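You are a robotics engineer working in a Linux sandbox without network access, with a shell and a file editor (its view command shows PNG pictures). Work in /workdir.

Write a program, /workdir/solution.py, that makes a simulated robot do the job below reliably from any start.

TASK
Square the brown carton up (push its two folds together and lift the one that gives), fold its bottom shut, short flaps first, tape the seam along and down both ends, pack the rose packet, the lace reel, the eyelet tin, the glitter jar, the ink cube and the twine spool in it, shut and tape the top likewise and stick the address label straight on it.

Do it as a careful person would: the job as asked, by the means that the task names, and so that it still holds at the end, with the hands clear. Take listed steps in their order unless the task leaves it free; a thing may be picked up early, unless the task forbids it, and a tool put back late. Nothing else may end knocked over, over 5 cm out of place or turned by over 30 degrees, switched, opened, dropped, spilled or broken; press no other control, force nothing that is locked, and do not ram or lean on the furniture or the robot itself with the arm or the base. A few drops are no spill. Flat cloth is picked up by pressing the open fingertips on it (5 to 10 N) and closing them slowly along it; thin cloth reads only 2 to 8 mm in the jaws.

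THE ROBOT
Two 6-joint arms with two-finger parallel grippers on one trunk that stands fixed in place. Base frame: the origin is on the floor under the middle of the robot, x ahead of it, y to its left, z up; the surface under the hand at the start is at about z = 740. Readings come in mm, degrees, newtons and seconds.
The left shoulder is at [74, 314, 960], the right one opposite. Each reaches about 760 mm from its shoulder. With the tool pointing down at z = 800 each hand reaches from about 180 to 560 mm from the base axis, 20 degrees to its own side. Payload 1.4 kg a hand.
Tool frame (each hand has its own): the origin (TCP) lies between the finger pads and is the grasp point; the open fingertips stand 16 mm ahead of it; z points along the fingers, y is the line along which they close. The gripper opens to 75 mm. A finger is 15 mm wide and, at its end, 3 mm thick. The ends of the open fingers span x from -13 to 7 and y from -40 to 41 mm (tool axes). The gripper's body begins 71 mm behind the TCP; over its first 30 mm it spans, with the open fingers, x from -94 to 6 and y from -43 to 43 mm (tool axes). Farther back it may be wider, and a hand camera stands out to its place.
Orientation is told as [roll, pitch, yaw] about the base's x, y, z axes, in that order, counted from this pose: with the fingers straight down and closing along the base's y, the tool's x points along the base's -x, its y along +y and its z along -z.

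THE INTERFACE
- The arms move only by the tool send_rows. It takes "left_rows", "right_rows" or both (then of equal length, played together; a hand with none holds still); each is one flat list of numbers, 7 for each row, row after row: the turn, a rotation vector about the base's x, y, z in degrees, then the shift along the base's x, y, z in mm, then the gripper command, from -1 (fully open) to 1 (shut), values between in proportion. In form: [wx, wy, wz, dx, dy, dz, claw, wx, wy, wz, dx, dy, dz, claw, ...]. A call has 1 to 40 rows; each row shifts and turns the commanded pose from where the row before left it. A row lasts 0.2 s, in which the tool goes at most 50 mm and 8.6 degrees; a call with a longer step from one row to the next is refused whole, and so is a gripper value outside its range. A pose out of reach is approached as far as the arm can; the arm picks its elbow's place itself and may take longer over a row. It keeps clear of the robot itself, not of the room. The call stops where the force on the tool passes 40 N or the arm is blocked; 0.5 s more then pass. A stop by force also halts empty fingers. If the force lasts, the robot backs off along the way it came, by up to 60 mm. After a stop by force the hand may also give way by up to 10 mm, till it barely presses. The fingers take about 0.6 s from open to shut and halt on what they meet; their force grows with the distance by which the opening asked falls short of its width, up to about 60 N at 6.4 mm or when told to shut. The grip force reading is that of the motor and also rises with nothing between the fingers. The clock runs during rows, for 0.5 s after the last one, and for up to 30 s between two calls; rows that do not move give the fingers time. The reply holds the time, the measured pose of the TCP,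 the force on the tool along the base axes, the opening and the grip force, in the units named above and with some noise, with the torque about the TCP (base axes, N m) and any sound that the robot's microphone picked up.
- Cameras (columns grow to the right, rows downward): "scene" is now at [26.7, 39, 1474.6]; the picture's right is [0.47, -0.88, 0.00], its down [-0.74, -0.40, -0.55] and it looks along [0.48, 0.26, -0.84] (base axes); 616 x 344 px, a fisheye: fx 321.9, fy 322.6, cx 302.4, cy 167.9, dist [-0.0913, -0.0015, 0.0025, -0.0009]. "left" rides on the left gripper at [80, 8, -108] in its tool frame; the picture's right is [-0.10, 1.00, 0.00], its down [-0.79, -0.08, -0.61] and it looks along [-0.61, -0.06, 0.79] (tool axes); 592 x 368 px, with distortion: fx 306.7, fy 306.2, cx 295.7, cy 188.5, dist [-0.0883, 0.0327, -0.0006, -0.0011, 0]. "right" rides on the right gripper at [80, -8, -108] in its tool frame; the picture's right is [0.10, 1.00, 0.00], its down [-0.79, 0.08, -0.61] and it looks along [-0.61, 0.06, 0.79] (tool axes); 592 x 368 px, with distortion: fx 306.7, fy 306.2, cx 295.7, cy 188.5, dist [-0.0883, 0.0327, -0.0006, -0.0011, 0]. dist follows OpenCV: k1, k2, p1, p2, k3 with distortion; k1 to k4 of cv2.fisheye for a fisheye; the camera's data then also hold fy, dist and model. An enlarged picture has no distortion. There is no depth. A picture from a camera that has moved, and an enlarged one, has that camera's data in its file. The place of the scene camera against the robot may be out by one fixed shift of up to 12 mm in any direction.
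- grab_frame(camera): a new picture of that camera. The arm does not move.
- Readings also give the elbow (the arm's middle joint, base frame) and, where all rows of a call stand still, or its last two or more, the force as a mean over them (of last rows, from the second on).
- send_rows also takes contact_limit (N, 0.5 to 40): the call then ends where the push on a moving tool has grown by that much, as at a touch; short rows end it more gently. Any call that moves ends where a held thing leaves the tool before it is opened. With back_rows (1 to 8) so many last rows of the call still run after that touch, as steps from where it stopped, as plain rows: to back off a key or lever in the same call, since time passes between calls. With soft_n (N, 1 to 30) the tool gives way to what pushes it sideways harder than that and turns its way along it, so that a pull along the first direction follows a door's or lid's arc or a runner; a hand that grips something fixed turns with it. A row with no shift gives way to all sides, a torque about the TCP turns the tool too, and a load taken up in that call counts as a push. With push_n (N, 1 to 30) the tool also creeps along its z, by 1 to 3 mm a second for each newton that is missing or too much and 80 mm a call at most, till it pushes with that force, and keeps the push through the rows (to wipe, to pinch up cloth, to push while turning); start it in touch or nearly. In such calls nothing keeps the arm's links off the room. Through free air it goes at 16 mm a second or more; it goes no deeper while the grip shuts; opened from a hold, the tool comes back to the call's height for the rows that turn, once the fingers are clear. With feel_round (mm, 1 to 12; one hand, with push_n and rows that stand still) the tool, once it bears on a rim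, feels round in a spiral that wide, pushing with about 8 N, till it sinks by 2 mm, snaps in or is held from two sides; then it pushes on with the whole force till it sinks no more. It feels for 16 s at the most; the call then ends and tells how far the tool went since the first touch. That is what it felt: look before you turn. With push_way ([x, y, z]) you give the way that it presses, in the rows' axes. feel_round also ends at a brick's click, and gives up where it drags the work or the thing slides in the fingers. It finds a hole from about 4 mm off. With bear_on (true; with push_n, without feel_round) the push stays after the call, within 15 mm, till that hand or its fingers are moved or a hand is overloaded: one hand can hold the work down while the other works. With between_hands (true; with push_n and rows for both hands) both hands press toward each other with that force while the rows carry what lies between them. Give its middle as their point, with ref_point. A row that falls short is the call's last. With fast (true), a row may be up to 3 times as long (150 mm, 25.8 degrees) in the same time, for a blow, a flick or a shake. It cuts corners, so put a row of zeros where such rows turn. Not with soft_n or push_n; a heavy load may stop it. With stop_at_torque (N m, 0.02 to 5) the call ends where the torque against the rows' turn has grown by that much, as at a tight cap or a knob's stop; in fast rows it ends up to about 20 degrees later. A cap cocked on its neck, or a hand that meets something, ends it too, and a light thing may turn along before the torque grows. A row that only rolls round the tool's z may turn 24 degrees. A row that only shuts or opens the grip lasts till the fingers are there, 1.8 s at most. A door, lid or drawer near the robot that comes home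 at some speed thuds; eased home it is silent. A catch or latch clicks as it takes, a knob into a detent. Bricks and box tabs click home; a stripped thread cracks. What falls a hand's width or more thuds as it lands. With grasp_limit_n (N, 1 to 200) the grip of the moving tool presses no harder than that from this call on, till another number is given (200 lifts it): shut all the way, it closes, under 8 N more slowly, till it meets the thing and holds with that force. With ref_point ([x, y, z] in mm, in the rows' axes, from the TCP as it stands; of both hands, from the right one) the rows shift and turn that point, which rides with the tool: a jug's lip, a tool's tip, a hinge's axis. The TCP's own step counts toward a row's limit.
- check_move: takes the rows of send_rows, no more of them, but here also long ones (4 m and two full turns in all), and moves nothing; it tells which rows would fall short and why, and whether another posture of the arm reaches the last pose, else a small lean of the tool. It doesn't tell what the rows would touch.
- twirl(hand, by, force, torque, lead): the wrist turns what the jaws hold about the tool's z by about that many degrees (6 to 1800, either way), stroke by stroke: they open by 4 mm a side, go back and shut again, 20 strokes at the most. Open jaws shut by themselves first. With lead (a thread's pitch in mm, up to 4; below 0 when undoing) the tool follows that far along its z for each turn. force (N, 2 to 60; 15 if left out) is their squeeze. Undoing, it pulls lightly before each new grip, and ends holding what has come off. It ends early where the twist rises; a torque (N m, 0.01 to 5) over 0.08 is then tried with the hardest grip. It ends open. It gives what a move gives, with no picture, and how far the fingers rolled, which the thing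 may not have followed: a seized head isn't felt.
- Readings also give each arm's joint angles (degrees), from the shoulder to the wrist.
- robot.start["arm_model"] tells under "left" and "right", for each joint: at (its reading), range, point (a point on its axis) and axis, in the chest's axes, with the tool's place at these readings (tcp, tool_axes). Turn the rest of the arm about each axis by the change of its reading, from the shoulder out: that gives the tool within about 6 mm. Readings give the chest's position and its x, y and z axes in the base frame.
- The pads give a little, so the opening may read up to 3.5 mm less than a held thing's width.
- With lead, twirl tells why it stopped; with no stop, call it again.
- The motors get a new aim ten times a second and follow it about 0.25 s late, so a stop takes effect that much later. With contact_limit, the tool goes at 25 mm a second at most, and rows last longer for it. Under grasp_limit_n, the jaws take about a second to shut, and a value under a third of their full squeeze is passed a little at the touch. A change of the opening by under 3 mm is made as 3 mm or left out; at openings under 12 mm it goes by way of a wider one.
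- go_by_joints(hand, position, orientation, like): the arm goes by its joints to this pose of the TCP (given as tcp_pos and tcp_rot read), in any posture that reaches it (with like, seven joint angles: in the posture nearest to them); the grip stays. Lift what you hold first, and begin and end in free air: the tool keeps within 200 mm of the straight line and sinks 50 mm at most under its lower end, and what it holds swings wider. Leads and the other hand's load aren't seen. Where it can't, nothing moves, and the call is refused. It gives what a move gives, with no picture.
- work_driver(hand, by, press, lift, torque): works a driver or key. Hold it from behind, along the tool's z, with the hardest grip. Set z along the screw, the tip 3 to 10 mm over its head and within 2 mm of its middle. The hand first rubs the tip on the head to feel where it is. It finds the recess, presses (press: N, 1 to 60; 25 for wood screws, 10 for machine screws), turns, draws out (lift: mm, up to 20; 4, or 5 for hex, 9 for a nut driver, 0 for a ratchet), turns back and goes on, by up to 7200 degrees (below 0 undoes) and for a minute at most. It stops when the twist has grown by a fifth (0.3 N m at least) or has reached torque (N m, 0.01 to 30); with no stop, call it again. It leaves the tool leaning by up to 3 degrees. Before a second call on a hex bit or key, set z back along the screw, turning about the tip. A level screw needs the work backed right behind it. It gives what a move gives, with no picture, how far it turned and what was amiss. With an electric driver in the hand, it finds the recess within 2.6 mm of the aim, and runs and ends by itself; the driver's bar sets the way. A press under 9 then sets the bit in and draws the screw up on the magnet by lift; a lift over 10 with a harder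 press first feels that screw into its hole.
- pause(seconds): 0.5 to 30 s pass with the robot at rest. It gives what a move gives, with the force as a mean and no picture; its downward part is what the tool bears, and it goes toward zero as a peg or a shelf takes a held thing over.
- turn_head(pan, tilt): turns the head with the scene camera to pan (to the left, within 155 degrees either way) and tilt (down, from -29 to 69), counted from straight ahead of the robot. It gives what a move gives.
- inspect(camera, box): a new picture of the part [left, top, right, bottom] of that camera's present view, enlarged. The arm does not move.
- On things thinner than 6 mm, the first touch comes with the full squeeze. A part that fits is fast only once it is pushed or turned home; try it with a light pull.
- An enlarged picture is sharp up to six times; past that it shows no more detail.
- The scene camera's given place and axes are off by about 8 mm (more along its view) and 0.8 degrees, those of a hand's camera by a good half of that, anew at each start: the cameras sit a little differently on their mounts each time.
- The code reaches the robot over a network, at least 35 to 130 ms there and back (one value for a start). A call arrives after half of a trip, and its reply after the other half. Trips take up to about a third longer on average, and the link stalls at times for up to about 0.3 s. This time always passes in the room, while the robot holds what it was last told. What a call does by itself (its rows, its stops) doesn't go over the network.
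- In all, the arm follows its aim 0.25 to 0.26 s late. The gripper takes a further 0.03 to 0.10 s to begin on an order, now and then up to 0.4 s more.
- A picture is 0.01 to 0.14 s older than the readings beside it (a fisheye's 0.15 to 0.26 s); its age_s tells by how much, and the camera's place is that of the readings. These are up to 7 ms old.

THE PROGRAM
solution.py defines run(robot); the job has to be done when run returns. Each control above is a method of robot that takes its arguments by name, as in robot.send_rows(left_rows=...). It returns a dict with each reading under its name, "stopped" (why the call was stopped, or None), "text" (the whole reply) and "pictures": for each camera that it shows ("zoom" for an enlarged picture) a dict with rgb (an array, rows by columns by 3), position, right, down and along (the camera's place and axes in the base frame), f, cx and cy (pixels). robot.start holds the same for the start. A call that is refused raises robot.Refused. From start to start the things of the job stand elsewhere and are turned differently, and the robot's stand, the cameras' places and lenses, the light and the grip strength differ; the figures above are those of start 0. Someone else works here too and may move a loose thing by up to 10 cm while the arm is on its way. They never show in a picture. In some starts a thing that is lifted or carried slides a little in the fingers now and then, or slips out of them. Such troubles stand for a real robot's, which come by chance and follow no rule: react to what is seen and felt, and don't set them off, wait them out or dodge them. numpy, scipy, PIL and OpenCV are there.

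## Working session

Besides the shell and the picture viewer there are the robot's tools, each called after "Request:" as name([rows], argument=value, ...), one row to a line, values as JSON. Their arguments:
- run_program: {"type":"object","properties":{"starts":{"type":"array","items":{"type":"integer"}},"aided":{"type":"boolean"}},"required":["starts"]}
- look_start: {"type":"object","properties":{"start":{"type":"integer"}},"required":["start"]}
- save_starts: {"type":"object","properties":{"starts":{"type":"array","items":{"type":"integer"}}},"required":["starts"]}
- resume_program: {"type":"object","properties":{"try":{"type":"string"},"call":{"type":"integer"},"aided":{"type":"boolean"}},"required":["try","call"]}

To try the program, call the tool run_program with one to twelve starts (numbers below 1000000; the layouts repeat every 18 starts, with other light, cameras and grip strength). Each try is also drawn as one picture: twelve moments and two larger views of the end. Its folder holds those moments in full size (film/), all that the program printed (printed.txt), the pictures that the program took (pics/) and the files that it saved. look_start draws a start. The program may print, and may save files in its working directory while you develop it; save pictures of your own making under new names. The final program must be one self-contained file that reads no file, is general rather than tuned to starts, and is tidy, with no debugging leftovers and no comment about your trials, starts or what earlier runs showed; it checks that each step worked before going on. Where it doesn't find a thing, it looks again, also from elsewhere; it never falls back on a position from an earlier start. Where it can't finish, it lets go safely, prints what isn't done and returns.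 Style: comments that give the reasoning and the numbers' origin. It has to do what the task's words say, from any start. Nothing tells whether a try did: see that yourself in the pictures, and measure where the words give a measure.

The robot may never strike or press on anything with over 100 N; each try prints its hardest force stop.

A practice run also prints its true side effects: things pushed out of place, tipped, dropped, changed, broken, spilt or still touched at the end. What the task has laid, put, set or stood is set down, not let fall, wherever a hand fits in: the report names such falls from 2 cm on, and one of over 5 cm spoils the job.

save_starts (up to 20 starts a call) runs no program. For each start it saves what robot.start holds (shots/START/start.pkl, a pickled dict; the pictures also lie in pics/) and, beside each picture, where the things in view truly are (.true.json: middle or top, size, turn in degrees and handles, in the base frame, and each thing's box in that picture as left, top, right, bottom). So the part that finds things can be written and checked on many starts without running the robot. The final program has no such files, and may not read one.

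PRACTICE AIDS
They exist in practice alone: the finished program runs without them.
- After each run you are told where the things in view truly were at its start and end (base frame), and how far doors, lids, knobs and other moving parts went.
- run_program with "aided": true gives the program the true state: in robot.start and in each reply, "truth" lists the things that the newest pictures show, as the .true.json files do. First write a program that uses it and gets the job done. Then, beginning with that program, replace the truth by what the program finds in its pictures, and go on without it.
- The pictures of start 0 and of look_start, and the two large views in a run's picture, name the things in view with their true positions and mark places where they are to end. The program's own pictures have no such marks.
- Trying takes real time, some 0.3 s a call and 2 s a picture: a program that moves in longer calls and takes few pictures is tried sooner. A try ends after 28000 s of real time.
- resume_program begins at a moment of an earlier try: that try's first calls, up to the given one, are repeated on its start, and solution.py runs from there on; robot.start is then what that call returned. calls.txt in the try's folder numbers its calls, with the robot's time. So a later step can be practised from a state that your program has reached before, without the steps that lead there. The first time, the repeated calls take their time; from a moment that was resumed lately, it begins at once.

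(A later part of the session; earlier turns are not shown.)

```bash
cd /workdir; cat src/07_things.py src/08_setup.py
```

```text
# --------------------------------------------------------------------------- loose things

# Colours as Cameras.hues gives them (the table is zero): the mean, and how far from it counts.
WHITE = vec((0.17, -0.12, 0.55), (0.12, 0.12, 0.28))
PALE = vec((0.19, -0.11, 0.20), (0.12, 0.11, 0.70))
TEAL = vec((-0.30, -0.09, -0.10), (0.20, 0.14, 0.80))
PINK = vec((0.55, -0.29, 0.08), (0.18, 0.14, 0.45))
GOLD = vec((0.45, 0.65, -0.25), (0.25, 0.33, 0.70))
PURPLE = vec((0.57, -0.80, -0.60), (0.33, 0.40, 1.00))
GLARING_PURPLE = vec((0.40, -0.62, -0.30), (0.30, 0.38, 1.00))
WOOD = vec((0.41, 0.25, 0.07), (0.14, 0.15, 0.40))
RED = vec((1.25, -0.08, -0.90), (0.42, 0.25, 0.90))
GLARING_RED = vec((1.05, -0.08, -0.70), (0.50, 0.21, 1.10))
BOARD_COLOUR = vec((0.42, 0.21, -0.50), (0.20, 0.19, 3.00))
BLACK = vec((0.20, -0.15, -1.50), (0.25, 0.20, 0.75))


class Patch:
    """A level disc (size: radius) or rectangle (size: half sides) of one colour on a thing."""

    def __init__(self, colour, height, size, centre=(0, 0), hole=None):
        self.colour, self.height, self.size, self.centre, self.hole = colour, height, size, centre, hole
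        self.radius = norm(vec(*centre)) + norm(np.atleast_1d(size))

    def pattern(self, cells, cell):
        """Weights that score 1 where the patch has its colour and a 4 mm rim round it has not."""
        def beyond(size):
            return norm(cells - self.centre) - size if np.isscalar(size) else (np.abs(cells - self.centre) - size).max(-1)

        outward = beyond(self.size)
        if self.hole is not None:
            outward = np.maximum(outward, -beyond(self.hole))
        inside = np.clip(0.5 - outward / cell, 0, 1)
        rim = np.clip(0.5 - (outward - 4) / cell, 0, 1) - inside
        inside *= 0.1 + np.exp(np.minimum(outward, 0) / 4)        # the edge tells most about the place
        return (inside / inside.sum() - rim / rim.sum()).astype(np.float32)


class Thing:
    """Something to be found and handled.

    It looks the same when turned by `symmetry` (0 if round).  A match has to score `least`,
    which is about two thirds of what it scores in plain view.  A hand's camera looks for the
    patches `close_up`, if there are any.
    """

    def __init__(self, name, size, symmetry, least, patches, close_up=None):
        self.name, self.size, self.symmetry = name, vec(*size), symmetry
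        self.least, self.patches, self.close_up = least, patches, close_up or patches
        self.hard_to_see = self.fallen = False
        self.least_room = 1           # that a grasp must leave; it grows when the hand has met something
        self.radius = norm(self.size[:2]) / 2 if symmetry else size[0] / 2
        self.height = size[2]
        self.place = None

    def outline(self, place):
        """Points round its foot."""
        square = vec(*[point for point in itertools.product((-1, 0, 1), (-1, 0, 1), [0]) if any(point)])
        return place(0, 0, TABLE + 10) + (square if self.symmetry else unit(square)) * self.size / 2 @ place.axes.T

    def blocks(self, place=None):
        """A box round it, or two crossed ones for a round thing."""
        place, half = place or self.place, self.size / 2
        if self.symmetry:
            return [Block(place(0, 0, TABLE + half[2]), place.axes, half)]
        return [Block(place(0, 0, TABLE + half[2]), turn(EZ, yaw), half * (0.95, 0.5, 1)) for yaw in (0, 60, 120)]


class Gun(Thing):
    """The tape gun on its side.  Its frame: the handle's middle, u toward the roller."""

    def blocks(self, place=None):
        place = place or self.place
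        parts = ((3, 0, 65, 13), (127, 28, 50, 50), (205, -16, 42, 32), (52, 38, 18, 28))
        return [Block(place(u, v, TABLE + 29), place.axes, (a, b, 29)) for u, v, a, b in parts]


def things_of_the_job():
    """Sizes and marks as measured in pictures."""
    return (
        Thing("rose packet", (85, 52, 34), 180, 0.45,
              [Patch(WHITE, 34, (37, 21)), Patch(TEAL, 34, (42.5, 26), hole=(37, 21))]),
        Thing("lace reel", (54, 54, 26), 0, 0.57, [Patch(WHITE, 26, 17.5), Patch(PINK, 26, 27, hole=17.5)]),
        Thing("eyelet tin", (52, 52, 26), 0, 0.6, [Patch(PALE, 26, 25.5)]),
        Thing("ink cube", (50, 50, 24), 90, 0.28, [Patch(PURPLE, 24, (25, 25)), Patch(PURPLE, 2, (25, 25))],
              [Patch(GLARING_PURPLE, 24, (25, 25)), Patch(GLARING_PURPLE, 2, (25, 25))]),
        Thing("glitter jar", (45, 45, 39), 0, 0.52, [Patch(WHITE, 40, 16), Patch(GOLD, 40, 22.5, hole=16)],
              [Patch(PALE, 40, 16), Patch(GOLD, 40, 22.5, hole=16)]),
        Thing("twine spool", (46, 46, 38), 0, 0.65, [Patch(WOOD, 38, 23)]),
        Gun("tape gun", (307, 125, 58), 360, 0.45,
            [Patch(RED, 57, 36, (127, 27.5)), Patch(BLACK, 55, 12.5, (233, -33)), Patch(RED, 42, (62, 12), (3, 0))],
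            [Patch(GLARING_RED, 57, 36, (127, 27.5)), Patch(GLARING_RED, 42, (62, 12), (3, 0))]),
        Thing("address label", (114, 76, 75), 180, 0.55, [Patch(WHITE, 75, (57, 38))]))


class Terrain:
    """Where the table ends and where it holds things that are none of the job's."""

    XS, YS, CELL = np.arange(120, 880, 4), np.arange(-860, 620, 4), 4
    HEIGHT = TABLE + 62               # of the stapler, the tallest of those near the work

    def __init__(self, eyes, survey, known):
        points = grid(self.XS, self.YS, [TABLE])[:, :, 0]
        bare = eyes.is_table(survey, eyes.plan_view(survey, self.XS, self.YS)).astype(np.uint8)
        table = np.zeros_like(bare)
        cv2.fillConvexPoly(table, cv2.convexHull(cv2.findNonZero(cv2.morphologyEx(bare, cv2.MORPH_OPEN, np.ones((7, 7))))), 1)
        for block in known:
            grown = Block(block.centre, block.axes, block.half + 8)
            bare |= np.isfinite(grown.entry(survey.position, points - survey.position))
        others = cv2.morphologyEx((1 - bare) & (table | (points[..., 0] > 620)), cv2.MORPH_OPEN, np.ones((4, 4)))
        self.to_edge, self.to_others = (self.CELL * (cv2.distanceTransform(free, cv2.DIST_L2, 5) - 0.5)
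                                        for free in (table, 1 - others))
        self.near_edge = float(points[:, np.abs(self.YS + 50) < 200][table[:, np.abs(self.YS + 50) < 200] > 0, 0].min())

    def read(self, distances, points):
        return sample(distances, (points[..., 1::-1] - (self.YS[0], self.XS[0])) / self.CELL)

    def distance(self, points):
        return np.hypot(np.maximum(self.read(self.to_others, points), 0), np.maximum(points[..., 2] - self.HEIGHT, 0))


class Eyes(Cameras):
    """Finds things in pictures."""

    def likeness(self, view, rgb, colour):
        spread = colour[1] * ((1.25, 1.25, 2.2) if view.arm else 1)         # a hand shades what it looks at
        red, blue, green = self.table_hues[view.camera] + colour[0]
        lit = 1.2 * np.exp(green + vec(red, 0, -blue))                      # in strong light it washes out
        misses = self.hues(view, rgb) - colour[0]
        miss = np.minimum(*[(((misses - shift) / spread)**2).sum(-1) for shift in (0, hue(np.minimum(lit, 255)) - hue(lit))])
        return (1 / (1 + miss**3)).astype(np.float32)

    def match(self, view, thing, centre, reach, cell, yaws, base=TABLE, taken=()):
        """Lays each patch's plane out flat and slides the patch over it: best score and place."""
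        patches = thing.close_up if view.arm else thing.patches
        span = int(max(patch.radius for patch in patches) / cell) + int(6 / cell)
        ticks = [np.arange(-n - span, n + span + 1) * cell for n in (np.ones(2) * reach / cell).astype(int)]
        xs, ys = centre[0] + ticks[0], centre[1] + ticks[1]
        cells = grid(*[np.arange(-span, span + 1) * cell] * 2)
        letters = np.ones((1 + 2 * int(1.6 / cell),) * 2)         # closing wipes out the print
        maps = [cv2.morphologyEx(self.likeness(view, self.plan_view(view, xs, ys, base + patch.height), patch.colour),
                                 cv2.MORPH_CLOSE, letters) for patch in patches]
        spots = grid(xs[span:-span], ys[span:-span], [TABLE])[:, :, 0]
        free = np.ones(spots.shape[:2], bool)
        for block in taken:
            free &= block.distance(spots) > 10
        best = (-1, None)
        for yaw in yaws:
            own = cells @ Place(ZERO, yaw).axes[:2, :2]
            scores = free * np.mean([cv2.matchTemplate(image, patch.pattern(own, cell), cv2.TM_CCORR)
                                     for image, patch in zip(maps, patches)], 0)
            if scores.max() > best[0]:
                best = scores.max(), Place(spots[np.unravel_index(scores.argmax(), free.shape)], yaw)
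        return best

    def find(self, view, thing, centre, reach, yaws=None, base=TABLE, taken=()):
        """A thing's place within `reach` of a point, coarsely and then finely; None if not there."""
        size = max(patch.radius for patch in thing.patches)
        step = 200 / size if thing.symmetry else 0                # degrees that move its rim 3.5 mm
        low, high = yaws or (0, thing.symmetry)
        place = self.match(view, thing, centre, reach, 2, np.arange(low, high + 0.1, step or 1), base, taken)[1]
        for reach, cell, part in ((5, 1, 0.33), (2, 0.5, 0.1)):
            turns = np.unique(place.yaw + step * part * np.arange(-3, 4))
            score, place = self.match(view, thing, place.centre, reach, cell, turns, base)
        self.score = score
        return place if score > thing.least * (0.8 if view.arm else 1) else None

    def contour(self, view, carton):
        """The carton's outline in a view: plate numbers, points in the plates' frames, and for each
        the way along the edge and the way out.  Only points that nothing hides or backs are kept."""
        plates, rows = carton.plates(), []
        for number, plate in enumerate(plates):
            eye = (view.position - plate.centre) @ plate.axes
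            for along, out, side, face in itertools.product((0, 1), (0, 1), (-1, 1), (-1, 1)):
                if along != out and (eye[out] * side > plate.half[out]) != (eye[2] * face > plate.half[2]):
                    count = int(plate.half[along] / 4)
                    points = np.zeros((count, 3)) + plate.half * (side * np.eye(3)[out] + face * EZ)
                    points[:, along] = np.linspace(4 - plate.half[along], plate.half[along] - 4, count)
                    rows += [np.r_[number, point, np.eye(3)[along], side * np.eye(3)[out] + face * EZ] for point in points]
        rows = np.array(rows)
        points, tangents, normals = on_plates(plates, rows)
        pixels, across = across_edges(view, points, tangents, 0.3 * normals)
        rays = view.rays(pixels + 2 * across)
        clear = np.isinf([plate.entry(view.position, view.rays(pixels + k * across)) for plate in plates for k in (2, 7)]).all(0)
        for arm in self.rig.arms:
            centres, radii = arm.balls(arm.joints)
            clear &= (norm(np.cross(rays[:, None], centres - view.position)) > radii + 6).all(1)
        return rows[clear & view.shows(points, 8)]

    def fit_carton(self, view, carton, loose, reach, most_twist):
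        """Shifts, turns and bends the carton's model onto its outline; also tells what share of that fits."""
        board = cv2.GaussianBlur(self.likeness(view, cv2.GaussianBlur(view.rgb, (0, 0), 0.8), BOARD_COLOUR), (0, 0), 0.8)

        def outline(model, rows):
            points, tangents, normals = on_plates(model.plates(), rows)
            return across_edges(view, points, tangents, 0.3 * normals)

        rows = self.contour(view, carton)
        points, across = on_plates(carton.plates(), rows)[0], outline(carton, rows)[1]
        shifts = grid(*[np.arange(-reach, reach + 1, 5)] * 2, [0]).reshape(-1, 1, 3)
        best = (-1, None)
        for twist in np.linspace(-most_twist, most_twist, max(11, most_twist // 3 + 1)):
            pixels = view.pixels(carton.place.centre + (points - carton.place.centre) @ turn(EZ, twist).T + shifts)
            scores = (sample(board, pixels - 7 * across) * (1 - sample(board, pixels + 7 * across))).sum(1)
            if scores.max() > best[0]:
                best = scores.max(), carton.but(place=carton.place.moved((*shifts[scores.argmax(), 0, :2], twist)))
        carton, values = best[1], np.zeros(8)
        spreads = vec(15, 15, 5, *[15 if name in loose else 1 for name in ("corner", "short", "short", "long", "long")])
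        for pixel_reach in (25, 16, 9, 5, 3):
            rows = self.contour(view, carton.varied(values))
            pixels, across = outline(carton.varied(values), rows)
            steps = np.arange(-pixel_reach - 2, pixel_reach + 2.1, 0.5)
            offsets, heights = steepest(-np.gradient(profiles(board, pixels, across, steps), 0.5, axis=1), steps, pixel_reach)
            good = (heights > 0.12) & (np.abs(offsets) < pixel_reach)
            if good.sum() < 20:
                return 0, None
            found = (pixels + offsets[:, None] * across)[good]
            values = fit(lambda v: ((view.pixels(on_plates(carton.varied(v).plates(), rows[good])[0]) - found) * across[good]).sum(1),
                         values, spreads, pixel_reach / 2.5, rounds=2)
        self.score, self.seen = good.mean(), (view, pixels, good)
        return good.mean(), carton.varied(values)

    def survey(self, low=(170, -820), high=(830, 570)):
        """Enlarged scene pictures of a part of the table, joined as if seen straight down."""
        counts = np.ceil(np.subtract(high, low) / 380).astype(int)
        xs, ys = (np.linspace(a, b, n + 1) for a, b, n in zip(low, high, counts))
        return self.stitch([self.take(around=grid(xs[i:i + 2] + (-15, 15), ys[j:j + 2] + (-15, 15), [TABLE]).reshape(-1, 3))
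                            for i in range(counts[0]) for j in range(counts[1])], low, high)

    def stitch(self, tiles, low, high, cell=0.7):
        xs, ys = np.arange(low[0], high[0] + 90, cell), np.arange(low[1] - 60, high[1] + 60, cell)
        rgb = 0
        for view in [self.corrected(self.latest["scene"])] + tiles:
            plan = self.plan_view(view, xs, ys)
            rgb = np.where(plan.any(-1, keepdims=True), plan, rgb)
        x, y, z = view.position
        joined = View(dict(rgb=rgb, position=view.position, right=EY, down=EX, along=-EZ, f=(z - TABLE) / cell,
                           cx=(y - ys[0]) / cell, cy=(x - xs[0]) / cell))
        joined.camera, joined.arm = "scene", None
        return joined


# ---------------------------------------------------------------------------- getting ready

class Setup:
    """What the robot knows of the table, and how it comes to know it."""

    def __init__(self, robot):
        self.rig = Rig(robot)
        self.eyes = Eyes(self.rig)
        self.left, self.right = self.rig.arms
        *self.items, self.gun, self.label = things_of_the_job()
        self.carton = None

    def attempt(self, step, *args, tries=3):
        """Does a step; if it fails, gets the hands clear and tries again."""
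        for left in reversed(range(tries)):
            try:
                return step(*args)
            except (Trouble, self.rig.robot.Refused, ValueError) as trouble:       # the last from a fit to an empty picture
                print(f"At {self.rig.reply['clock']:.0f} s: {trouble}.")
                self.withdraw()
                if not left:
                    raise

    def withdraw(self):
        """Lets go of any flap, backs both hands off, puts back what they carry, and parks them."""
        rig = self.rig
        rig.wait(2)                                             # jaws that have lost something shut by then
        for arm in rig.arms[::-1]:                              # the left hand tends to be the one that holds
            if arm.put_back and arm.width < 15:
                arm.held.fallen = True
                arm.release()
            if 1.5 < arm.width < 6:
                rig.grip(arm, 35)
            rig.back_off(arm)
        for arm in rig.arms * 2:                                # one may have to wait for the other
            with contextlib.suppress(Trouble):
                if arm.put_back:
                    arm.put_back()
                rig.park(arm)

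    def note(self, thing, place):
        """Remembers where a thing lies, or with None that it has left the table."""
        thing.place, thing.fallen = place, False
        self.rig.obstacles[thing.name] = thing.blocks() if place else []

    def note_carton(self, carton):
        self.carton = carton
        self.rig.obstacles["carton"] = carton.plates()

    def calibrate(self):
        """Both hands look at the flat carton from many postures; that shows their errors."""
        rig, eyes = self.rig, self.eyes
        rig.park()
        rig.read(rig.robot.turn_head(**HEAD))
        eyes.latest.clear()
        rig.obstacles["back"] = [Block(vec(900, 0, 900), np.eye(3), (340, 900, 300))]
        place = eyes.find_flat_carton()
        halves = [[place(u + a, b, TABLE) for a in (-135, 135) for b in (-165, 165)] for u in (-15, 185)]
        views = [eyes.take(around=half) for half in halves]
        outline, normals = flat_outline()
        beside = place.centre + ((outline + 25 * normals) * (1, 1, 0) + TABLE * EZ) @ place.axes.T
        for arm in rig.arms:
            for joints in eyes.viewpoints(arm, place, 15):
                try:
                    rig.travel(arm, Aim(*arm.chain(joints)[:2]), FULL_OPEN)
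                except Trouble:
                    continue                                    # one view less does no harm
                views.append(eyes.take(arm))
            rig.park(arm)
            eyes.learn_table([view for view in views if view.arm is arm], beside)
        if place.off(eyes.find_flat_carton())[0] > 8:
            raise Trouble("the carton was moved while the cameras looked at it")
        self.views = views
        self.note_carton(Carton(eyes.calibrate(views, place), lying=True, corner=2))
        for arm in rig.arms:
            rig.forget_aim(arm, told=arm.told)

    def survey(self):
        """Finds everything on the table."""
        rig, eyes = self.rig, self.eyes
        rig.park()
        view = self.view = eyes.survey()
        known = self.carton.plates()
        searches = [(self.gun, vec(390, -500, 0), (220, 260), (-45, 55)), (self.label, vec(650, -280, 0), (190, 240), None)]
        for thing, centre, reach, yaws in searches + [(item, vec(470, 70, 0), (290, 420), None) for item in self.items]:
            self.note(thing, eyes.find(view, thing, centre, reach, yaws, taken=known))
            if thing.place is None:
                raise Trouble(f"the {thing.name} is not to be seen")
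            if thing is not self.label:
                known += thing.blocks()
        feeder = self.feeder()
        rig.obstacles["feeder"] = [Block(feeder(25, 0, TABLE + 36), feeder.axes, (61, 63, 36))]
        rig.terrain = Terrain(eyes, view, known + rig.obstacles["feeder"])
        # The instruction card leans back from 485 mm behind the table's near edge.
        rig.obstacles["back"] = [Block(vec(rig.terrain.near_edge + 700, 0, 880), np.eye(3), (200, 900, 140))]

    def feeder(self):
        """The label's place, with u pointing into its feeder."""
        return Place(self.label.place.centre, wrap(self.label.place.yaw, 180))
```

```bash
cd /workdir; cat src/09_handling.py src/11_fold.py
```

```text
# ------------------------------------------------------------------- handling small things

GENTLE = 10                           # N: holds any of the six things and dents none
HOVER = 75                            # mm back from a grasp, where the hand's camera sees the thing


class Grasp:
    """How a hand holds a thing: it leans by `pitch` toward `yaw`, counted from the thing's own.

    It may come down turned by `skew` and rolled by `roll`; the closing jaws then square the thing up.
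    """

    def __init__(self, arm, thing, yaw, pitch, skew=0, roll=0):
        self.arm, self.thing, self.yaw, self.pitch, self.skew, self.roll = arm, thing, yaw, pitch, skew, roll
        self.opening = FULL_OPEN if skew else min(thing.size[1] + 20, FULL_OPEN)
        self.depth = 8 + abs(roll) / 3
        self.room = self.merit = None

    def at(self, place, base=TABLE, skew=0, roll=0):
        """The aim with the thing standing at a place.  A high hold leaves room to its neighbours."""
        toward = heading(place.yaw + self.yaw + skew)
        axes = turn(toward, roll) @ leaning(toward, self.pitch)
        pads = place(0, 0, base + self.thing.height - self.depth)
        return Aim(pads + axes @ vec(3, 0, 9), axes)

    def taking(self, place):
        return self.at(place, TABLE, self.skew, self.roll)

    def squared(self):
        """The same hold once the jaws have shut."""
        other = copy.copy(self)
        other.skew = other.roll = 0
        return other


class Handling(Setup):
    """Picks things up, sets them down and drags them."""

    def fits(self, arm, aims, opening, ignore=()):
        """Room that a hand has at some aims close to the table, to limits and to other things."""
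        room = arm.room(*aims)
        if room > 0:
            joints = [arm.solve(aim.tip, aim.axes)[0] for aim in aims]
            room = min(room, self.rig.gap(arm, joints, opening, TABLE - 8, ignore).min() + 3)
        return room

    def ease(self, grasp, place):
        aim = grasp.taking(place)
        aims = aim, aim.back(HOVER), aim.shifted(50 * EZ)
        return self.fits(grasp.arm, aims, grasp.opening, [grasp.thing.name])

    def grasps(self, arm, thing, place, lean=0):
        """The best grasp for each pitch that has one; first those that are roomy, square and near `lean`."""
        outward = yaw_of(place.centre - arm.points[0]) - place.yaw
        yaws = np.arange(0, 360, thing.symmetry) if thing.symmetry else outward + np.arange(-90, 91, 15)
        found = []
        for pitch in range(-10, 46, 5):
            options = [Grasp(arm, thing, yaw, pitch) for yaw in yaws]
            for yaw, skew in itertools.product(yaws if thing.symmetry else (), (-18, 18)):
                aside = wrap(outward - yaw - skew)
                options += [Grasp(arm, thing, yaw, pitch, skew, roll) for roll in {0, 9 * np.sign(aside) * (abs(aside) > 40)}]
            for g in options:
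                g.room = self.ease(g, place)
                g.merit = min(g.room, 12) - abs(wrap(g.yaw + g.skew - outward)) / 90 - (abs(g.skew) + abs(g.roll)) / 3
            found += sorted((g for g in options if g.room > thing.least_room), key=lambda g: -g.merit)[:1]
        return sorted(found, key=lambda g: abs(g.pitch - lean) / 2 - g.merit)

    def look_for(self, thing, *arms):
        """Parks the arms (or those given) and finds a thing anew, near its old place and then anywhere."""
        self.rig.park(*arms)
        others = [block for name, blocks in self.rig.obstacles.items() if name not in (thing.name, "feeder", "back")
                  for block in blocks]
        near = [block.centre + vec(x, y, 0) for block in thing.blocks() for x in (-165, 165) for y in (-165, 165)]
        yaws = (thing.place.yaw - 20, thing.place.yaw + 20) if thing is self.gun else None
        place = (self.eyes.find(self.eyes.take(around=near), thing, thing.place.centre, 130, yaws, taken=others)
                 or self.eyes.find(self.eyes.survey(), thing, vec(470, -100, 0), (290, 600), taken=others))
        if place is None:
            raise Trouble(f"the {thing.name} is not to be seen")
        self.note(thing, place)

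    def find_fallen(self):
        for item in self.items:
            if item.fallen:
                self.look_for(item)

    def still_there(self, arm, thing):
        """Checks a thing's place with the hand's camera; False if it has been moved far."""
        old = thing.place
        yaws = (old.yaw - 12, old.yaw + 12) if thing.symmetry else None
        place = self.eyes.find(self.eyes.take(arm), thing, old.centre, 12, yaws)
        if place:
            self.note(thing, place if thing.symmetry else Place(place.centre, old.yaw))
        elif not thing.hard_to_see:
            # If the scene camera finds it unmoved, glare or shade is at fault, and that place will do.
            self.look_for(thing, arm)
            thing.hard_to_see = old.off(thing.place)[0] < 6
            return False
        thing.hard_to_see = False
        return True

    def pick(self, grasp):
        """Lifts a thing.  False, with the hand empty and clear, if the plan has to be made anew."""
        rig, arm, thing = self.rig, grasp.arm, grasp.thing
        rig.travel(arm, grasp.taking(thing.place).back(HOVER), grasp.opening)
        if not self.still_there(arm, thing):
            return False
        aim = grasp.taking(thing.place)
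        rig.move(arm, aim.back(45))
        rig.settle(arm, within=1.5)
        if rig.move(arm, aim, may_stop=True, contact_limit=18):
            rig.grip(arm, 0, GENTLE)
            if self.holds(grasp) and rig.shift(arm, 50 * EZ, rest=1, may_stop=True) and self.holds(grasp):
                middle = (thing.place(0, 0, TABLE + thing.height / 2) - aim.tip) @ aim.axes
                arm.take(thing, vec((*middle, thing.radius)), functools.partial(self.put, grasp, thing.place.moved((0, 0, grasp.skew))))
                self.rig.obstacles[thing.name] = []
                return True
        else:
            thing.least_room = min(grasp.room + 2, 9)
        self.let_go(grasp)
        self.look_for(thing, arm)
        return False

    def holds(self, grasp):
        return -7 < grasp.arm.width - grasp.thing.size[1] < 3

    def check_hold(self, grasp):
        if grasp.arm.width < 15:
            raise Trouble(f"the {grasp.thing.name} slipped out of the fingers")

    def let_go(self, grasp):
        arm = grasp.arm
        self.rig.grip(arm, grasp.opening)
        arm.release()
        self.rig.move(arm, arm.aim.back(HOVER - 15) if arm.aim.tip[2] < TABLE + 40 else arm.aim)

    def put(self, grasp, place):
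        """Carries a held thing to a place on the table and sets it down."""
        rig, arm, aim = self.rig, grasp.arm, grasp.at(place)
        rig.travel(arm, aim.shifted(50 * EZ))
        self.check_hold(grasp)
        rig.move(arm, aim.shifted(8 * EZ))
        rig.move(arm, aim.shifted(-EZ), step=3)
        self.let_go(grasp)
        self.note(grasp.thing, place)

    def pressing(self, place, spot, yaw, pitch):
        """The aim for both fingertips to lie on a spot (u, v, z) of a thing at a place."""
        axes = leaning(heading(place.yaw + yaw), pitch)
        return Aim(place(*spot) - 7 * axes[:, 0], axes)

    def plan_drag(self, arm, start, end, spots):
        """The spot, yaw and lean with which a hand best drags the carton; None if there are none."""
        outward = np.mean([yaw_of(place.centre - arm.points[0]) - place.yaw for place in (start, end)])
        best = (-np.inf, None)
        # Upright, the hand is too stiff to keep a pressure; past 40 degrees its pads are off the board.
        for hold in itertools.product(spots, outward + vec(0, -20, 20, -40, 40), (40, 30, 20)):
            aims = [self.pressing(place, *hold) for place in (start, end)]
            aims += [aims[0].toward(aims[1], 0.5)] + [aim.back(60) for aim in aims]
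            room = self.fits(arm, aims, FULL_OPEN, ["carton"])
            if room > 1 and min(room, 12) + hold[2] / 8 > best[0]:
                best = min(room, 12) + hold[2] / 8, hold
        return best[1]

    def drag(self, arm, start, end, hold, force):
        """Presses on a thing with both fingertips and slides it; they grip better than the table."""
        rig = self.rig
        first, last = (self.pressing(place, *hold) for place in (start, end))
        rig.move(arm, first.shifted(8 * EZ))
        rig.settle(arm, within=1.5)
        height = rig.bear(arm, first, -force * EZ)[2] * EZ
        pull = 0.4 * force * unit(last.tip - first.tip + 1e-6)
        rig.move(arm, *[aim.shifted(height).pushing(pull - force * EZ) for aim in (first, last)], step=8, rest=1)
        rig.push_home(arm, force)
        rig.lift_off(arm, 20 * EZ - 45 * last.axes[:, 2])

    def room_at(self, thing, points, radius):
        """Gaps that a disc at each of some points on the table leaves to everything else."""
        terrain = self.rig.terrain
        room = np.minimum(terrain.distance(points), terrain.read(terrain.to_edge, points) + 15)
        for name, blocks in self.rig.obstacles.items():
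            for block in blocks if name != thing.name else ():
                room = np.minimum(room, block.distance(points))
        return room - radius

    def plan_move(self, thing, keep_out):
        """A grasp, and a free place outside some blocks where the left hand can take it again."""
        def rooms(points, radius):
            return self.room_at(thing, points, radius), np.min([block.distance(points) for block in keep_out], 0) - radius

        spots = grid(np.arange(225, 680, 8), np.arange(0, 580, 8), [TABLE + 10]).reshape(-1, 3)
        room, outside = rooms(spots, thing.size[1] / 2)
        stretch = np.maximum(norm(at_height(self.left.points[0], TABLE) - spots) - 450, 0)
        # Just enough room for fingers is best: that leaves the most for the things to come.
        spare = room - 30 - (thing.radius - thing.size[1] / 2) / 2
        cost = (np.maximum(-2 * spare, 0.1 * spare) + stretch / 5 + norm(spots - thing.place.centre) / 60
                + np.maximum(45 - outside, 0) / 4)
        usable = (room > 14) & (outside > 3)
        spots = spots[usable][np.argsort(cost[usable])]
        for arm in self.rig.arms:
            near = spots[norm(spots - at_height(arm.points[0], TABLE)) < 620]
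            for grasp in self.grasps(arm, thing, thing.place):
                for spot, swing in itertools.product(near[:360:3], (0, -30, 30, -60, 60)):
                    place = Place(spot, yaw_of(spot - arm.points[0]) - grasp.yaw + swing)
                    if (np.min(rooms(thing.outline(place), 0), 1) > (10, 3)).all() and self.ease(grasp.squared(), place) > 4:
                        return grasp, place
        return None

    def plan_turn(self, thing):
        """Far off, a hand can only take an oblong thing end on.  A push on its near side, close to one
        end, swings it about the other: the arm, the aims of that push and the place that it leads to."""
        start, (length, width, _) = thing.place, thing.size / 2
        for arm in sorted(self.rig.arms, key=lambda arm: norm(start.centre - arm.points[0])):
            outward = unit(at_height(start.centre - arm.points[0], 0))
            near = -np.sign(outward @ start.v)
            for swing, end, lean in itertools.product((35, 50, 20), np.sign(outward @ start.u) * vec(1, -1), (40, 30, 48)):
                pivot = start(-end * length, 0, 0)
                places = [Place(pivot + turn(EZ, angle) @ (start.centre - pivot), start.yaw + angle)
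                          for angle in -end * near * swing * vec(0, 0, 0.5, 1)]
                aims = [Aim(place(end * (length - 12), near * (width + gap), TABLE + 20), leaning(outward, lean))
                        for place, gap in zip(places, (14, 5, 5, 5))]
                aims = [aims[0].back(HOVER), *aims, aims[-1].back(HOVER)]
                if (self.room_at(thing, np.concatenate([thing.outline(place) for place in places[2:]]), 0).min() > 0
                        and self.fits(arm, aims, 0, [thing.name]) > 1 and self.grasps(arm, thing, places[-1])):
                    return arm, aims, places[-1]
        return None

    def plan_clearing(self, thing, keep_out):
        """A move that takes a close neighbour away from a thing."""
        around = Block(thing.place(0, 0, TABLE), np.eye(3), (100, 100, 50))
        others = [(thing.place.off(item.place)[0], item) for item in self.items if item.place and item is not thing]
        moves = (self.plan_move(item, keep_out + [around]) for gap, item in sorted(others, key=lambda pair: pair[0]) if gap < 125)
        return next(filter(None, moves), None)

    def swing(self, thing, arm, aims, place):
        rig = self.rig
        rig.park(*[other for other in rig.arms if other is not arm])
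        rig.travel(arm, aims[0], FULL_OPEN)
        if self.still_there(arm, thing):
            rig.grip(arm, 0)
            rig.move(arm, *aims[1:], step=6)
            self.note(thing, place)
            self.look_for(thing)

    def move_aside(self, thing, keep_out):
        """Takes a thing to the left, out of some blocks.  False if there is no way to do it now."""
        rig = self.rig
        for _ in range(6):
            hemmed_in = not any(self.grasps(arm, thing, thing.place) for arm in rig.arms)
            move = (self.plan_clearing if hemmed_in else self.plan_move)(thing, keep_out)
            if move:
                rig.park(*[arm for arm in rig.arms if arm is not move[0].arm])
                if self.pick(move[0]):
                    self.put(*move)
                    if not hemmed_in:
                        return True
            elif hemmed_in and thing.symmetry and (push := self.plan_turn(thing)):
                self.swing(thing, *push)
            else:
                break
        return False


# ------------------------------------------------------------- standing up, folding flaps

PINCH = 20                            # N on the board


class Folding(Squaring):
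    """Stands the carton up, turns it and folds its upper flaps.

    A hand can only push a flap sideways, for the far flap is out of reach from behind.  So the
    short flaps are folded with the carton crosswise, and the long ones after a quarter turn.
    """

    def pinch(self, aim, depth):
        """Takes a flap with the left hand."""
        rig, arm = self.rig, self.left
        rig.travel(arm, aim.back(depth), 48)
        rig.move(arm, aim.back(depth / 2))
        rig.settle(arm, within=1.5)
        rig.move(arm, aim)
        if not 1.5 < rig.grip(arm, 0, PINCH) < 6:
            self.unpinch(-depth * aim.axes[:, 2])
            raise Trouble("the fingers missed the carton's flap")

    def unpinch(self, retreat):
        self.rig.grip(self.left, 45)
        self.rig.shift(self.left, retreat)

    def stand_up(self):
        """Lifts the lying tube by its upper bottom flap and sets it on end, bottom up."""
        place, corner = self.carton.place, self.carton.corner
        middle = place(WIDTH / 2 * cos(corner), 0, TABLE + BOARD + WIDTH / 2)
        tip = place(20 + WIDTH * cos(corner), -110, TABLE + WIDTH * sin(corner) + 1.5 * BOARD)
        flat = tool_axes(place.v * cos(50) + place.u * sin(50), -place.u)      # in the flap's plane

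        def carrying(tipped, share, lift):
            rotation = turn(EZ, share * (-90 - place.yaw)) @ turn(-place.u, tipped)
            height = TABLE + (LONG_WALL / 2 + FLAP) * sin(tipped) + (WIDTH / 2 + BOARD) * cos(tipped) + lift
            centre = at_height(middle + share * (self.work - middle), height)
            return Aim(centre + rotation @ (tip - middle), rotation @ flat).pushing(1.1 * EZ, centre)

        # The hand cannot lie level here, so it bends the flap up till the tube follows.
        self.pinch(Aim(tip, turn(-place.u, 18) @ flat), 52)
        self.mark("pinched")
        stages = ((14, 0, 6), (25, 0.3, 15), (45, 0.7, 22), (65, 1, 22), (85, 1, 20), (90, 1, 15))
        self.rig.move(self.left, *[carrying(*stage) for stage in stages], step=12)
        self.rig.move(self.left, carrying(90, 1, 1).slack(), step=4)
        self.unpinch(42 * EZ + 50 * EY)
        self.note_carton(Carton(Place(self.work, -90), corner=corner))
        self.see_carton(["corner"])

    def erect(self):
        if self.carton.corner > 7:                              # not the first go
            place = self.carton.place if self.carton.lying else self.flat_place
            self.see_carton(["corner"], [Carton(Place(self.work, -90))]
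                            + [Carton(place, lying=True, corner=corner) for corner in (3, 20, 40, 65, 90)])
        if self.carton.lying and self.carton.corner < 82:
            self.square_up()
        if self.carton.lying:
            self.stand_up()

    def on_flap(self, outward, hinge, radius, angle, lean, camera_side, force, away=0):
        """A shut hand on a flap that is folded in by `angle`, `radius` from its hinge."""
        along, normal = EZ * cos(angle) - outward * sin(angle), outward * cos(angle) + EZ * sin(angle)
        tip = hinge + radius * along + (4 + away) * normal
        return Aim(tip, leaning(-outward, lean, camera_side)).pushing(-force * normal)

    def on_shorts(self, angles, away=0):
        carton, paths = self.carton, {}
        for arm in self.rig.arms:
            outward = carton.place.u * arm.side * np.sign(carton.place.u[1])
            hinge = carton.place(0, 0, carton.middle + SHORT_WALL / 2) + outward * (LENGTH + BOARD) / 2
            # The hand rights itself to stay off the rim, but leans enough to clear the other hand.
            paths[arm] = [self.on_flap(outward, hinge, 62, angle, np.interp(angle, (0, 90, 130, 150, 170), (55, 35, 30, 22, 12)),
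                                       outward, 0 if away else np.interp(angle, (0, 60), (0, 3.5)),
                                       away + np.interp(angle, (100, 140), (0, 3))) for angle in angles]
        return paths

    def fold_shorts(self, deepest):
        """A crease keeps about 0.6 of the angle it was held at, so the flaps go far into the box."""
        rig = self.rig
        self.see_carton()
        for arm, (aim,) in self.on_shorts([0], 40).items():
            rig.travel(arm, aim, 0)
        rig.follow(self.on_shorts([0, 15, 30, 45, 60, 75, 90, 105, 120, 135, 147, deepest]), step=7)
        rig.wait(10)
        self.mark("shorts")
        rig.follow(self.on_shorts([147, 135, 120, 105, 90]), step=10)
        rig.follow(self.on_shorts([80, 60], 25), step=12)
        self.note_carton(self.carton.but(short=(92, 92)))

    def bring(self, yaw, centre, lift):
        """Takes the standing carton to a place, crosswise (yaw 90) or lengthwise (180).

        It is held by the long flap that is on the far side in the one, on the left in the other.
        """
        end = Place(centre, yaw)

        def holding(share, up):
            place = Place(start.centre + share * (end.centre - start.centre), start.yaw + share * (end.yaw - start.yaw))
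            return Aim(place(20, -(WIDTH + BOARD) / 2, self.carton.rim + FLAP - 24 + up), leaning(-place.u, 50))

        for _ in range(3):
            seen = self.see_carton().place
            start = Place(seen.centre, 135 + wrap(seen.yaw - 135, 180))
            distance, twist = start.off(end)
            if distance < 14 and twist < 6:
                return
            self.pinch(holding(0, 0), 75)
            self.rig.move(self.left, *[holding(share, lift) for share in np.linspace(0, 1, 7)], step=12)
            self.rig.move(self.left, holding(1, 0), step=4)
            self.unpinch(42 * EZ + 50 * end.u)
            self.note_carton(self.carton.but(place=Place(end.centre, seen.yaw + end.yaw - start.yaw)))
        raise Trouble("the carton does not stay where it is put")

    def seam(self):
        """The carton's place with u pointing away from the robot."""
        return Place(self.carton.place.centre, wrap(self.carton.place.yaw, 180))

    def on_longs(self, arms, angles, away=0):
        place, paths = self.seam(), {}
        for arm in arms:
            outward = place.v * arm.side
            hinge = place(0, arm.side * (WIDTH + BOARD) / 2, self.carton.rim)
            paths[arm] = [self.on_flap(outward, hinge, 55, angle, np.interp(angle, (0, 90), (55, 40)), -place.u,
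                                       0 if away else np.interp(angle, (0, 60, 80, 90), (0, 4, 6, 10)), away) for angle in angles]
        return paths

    def fold_longs(self, *arms, start=0):
        """Takes the long flaps on these hands' sides down, and keeps them down."""
        for arm, (aim,) in self.on_longs(arms, [start], 40).items():
            self.rig.travel(arm, aim, 0)
        self.rig.follow(self.on_longs(arms, [angle for angle in (0, 15, 30, 45, 60, 70, 80, 90) if angle >= start]), step=6, rest=2)
        self.mark("longs")

    def see_longs(self):
        """How far the long flap on each hand's side is folded: not yet, sprung back, or taped."""
        carton = self.carton.but(place=self.seam())
        pairs = [*itertools.product((0, 52), repeat=2), (90, 90)]
        return dict(zip((self.right, self.left), self.see_carton(["long"], [carton.but(long=pair) for pair in pairs]).long))

    def crease_longs(self):
        """Folds both long flaps and lets them spring back, for only a look tells whether they went
        down: one that jams on a short flap just pushes the carton aside."""
        self.fold_longs(*self.rig.arms)
        self.rig.wait(3)
        self.rig.follow(self.on_longs(self.rig.arms, [75, 60, 45]))
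        self.rig.follow(self.on_longs(self.rig.arms, [40], 35))

    def astride(self, across, above, force=0):
        """The left hand with one open finger on each long flap, near the robot's end of the seam."""
        return self.pressing(self.seam(), (-77, across + 5, self.carton.top - 2 + above), -35, 35).pushing(-force * EZ)

    def hold_shut(self, folded):
        """Ends with the left hand holding both long flaps down.  The one that is folded farther goes
        first; it keeps the short flaps out of the other's way."""
        rig, left, right = self.rig, self.left, self.right
        for arm in sorted(rig.arms, key=lambda arm: -folded[arm]):
            self.fold_longs(arm, start=45 if folded[arm] > 30 else 0)
        rig.move(left, *self.on_longs([left], [75, 60])[left], *self.on_longs([left], [50], 35)[left], step=10)
        left.jaws = FULL_OPEN
        rig.move(left, self.astride(8, 80), step=20)
        rig.move(left, self.astride(8, 35), self.astride(0, 1), self.astride(0, 0, 14), step=5, rest=1)
        self.mark("astride")
        if norm(left.lag) > 11:                                 # 4 to 7 mm on shut flaps
            raise Trouble("the long flaps do not go down")
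        self.note_carton(self.carton.but(long=(90, 90)))
        rig.move(right, right.aim.slack().shifted(25 * EZ - 10 * self.seam().v), step=6)
        rig.shift(right, 40 * EZ - 120 * self.seam().v, step=25)

    def slide_to(self, goal):
        """Puts the carton lengthwise again once its long flaps are folded and offer no hold."""
        place, hold = self.seam(), ((0, 5, self.carton.top), -35, 35)
        self.rig.travel(self.left, self.pressing(place, *hold).shifted(85 * EZ), FULL_OPEN)
        self.drag(self.left, place, goal, hold, 12)
        self.note_carton(self.carton.but(place=goal))
        self.see_longs()
```

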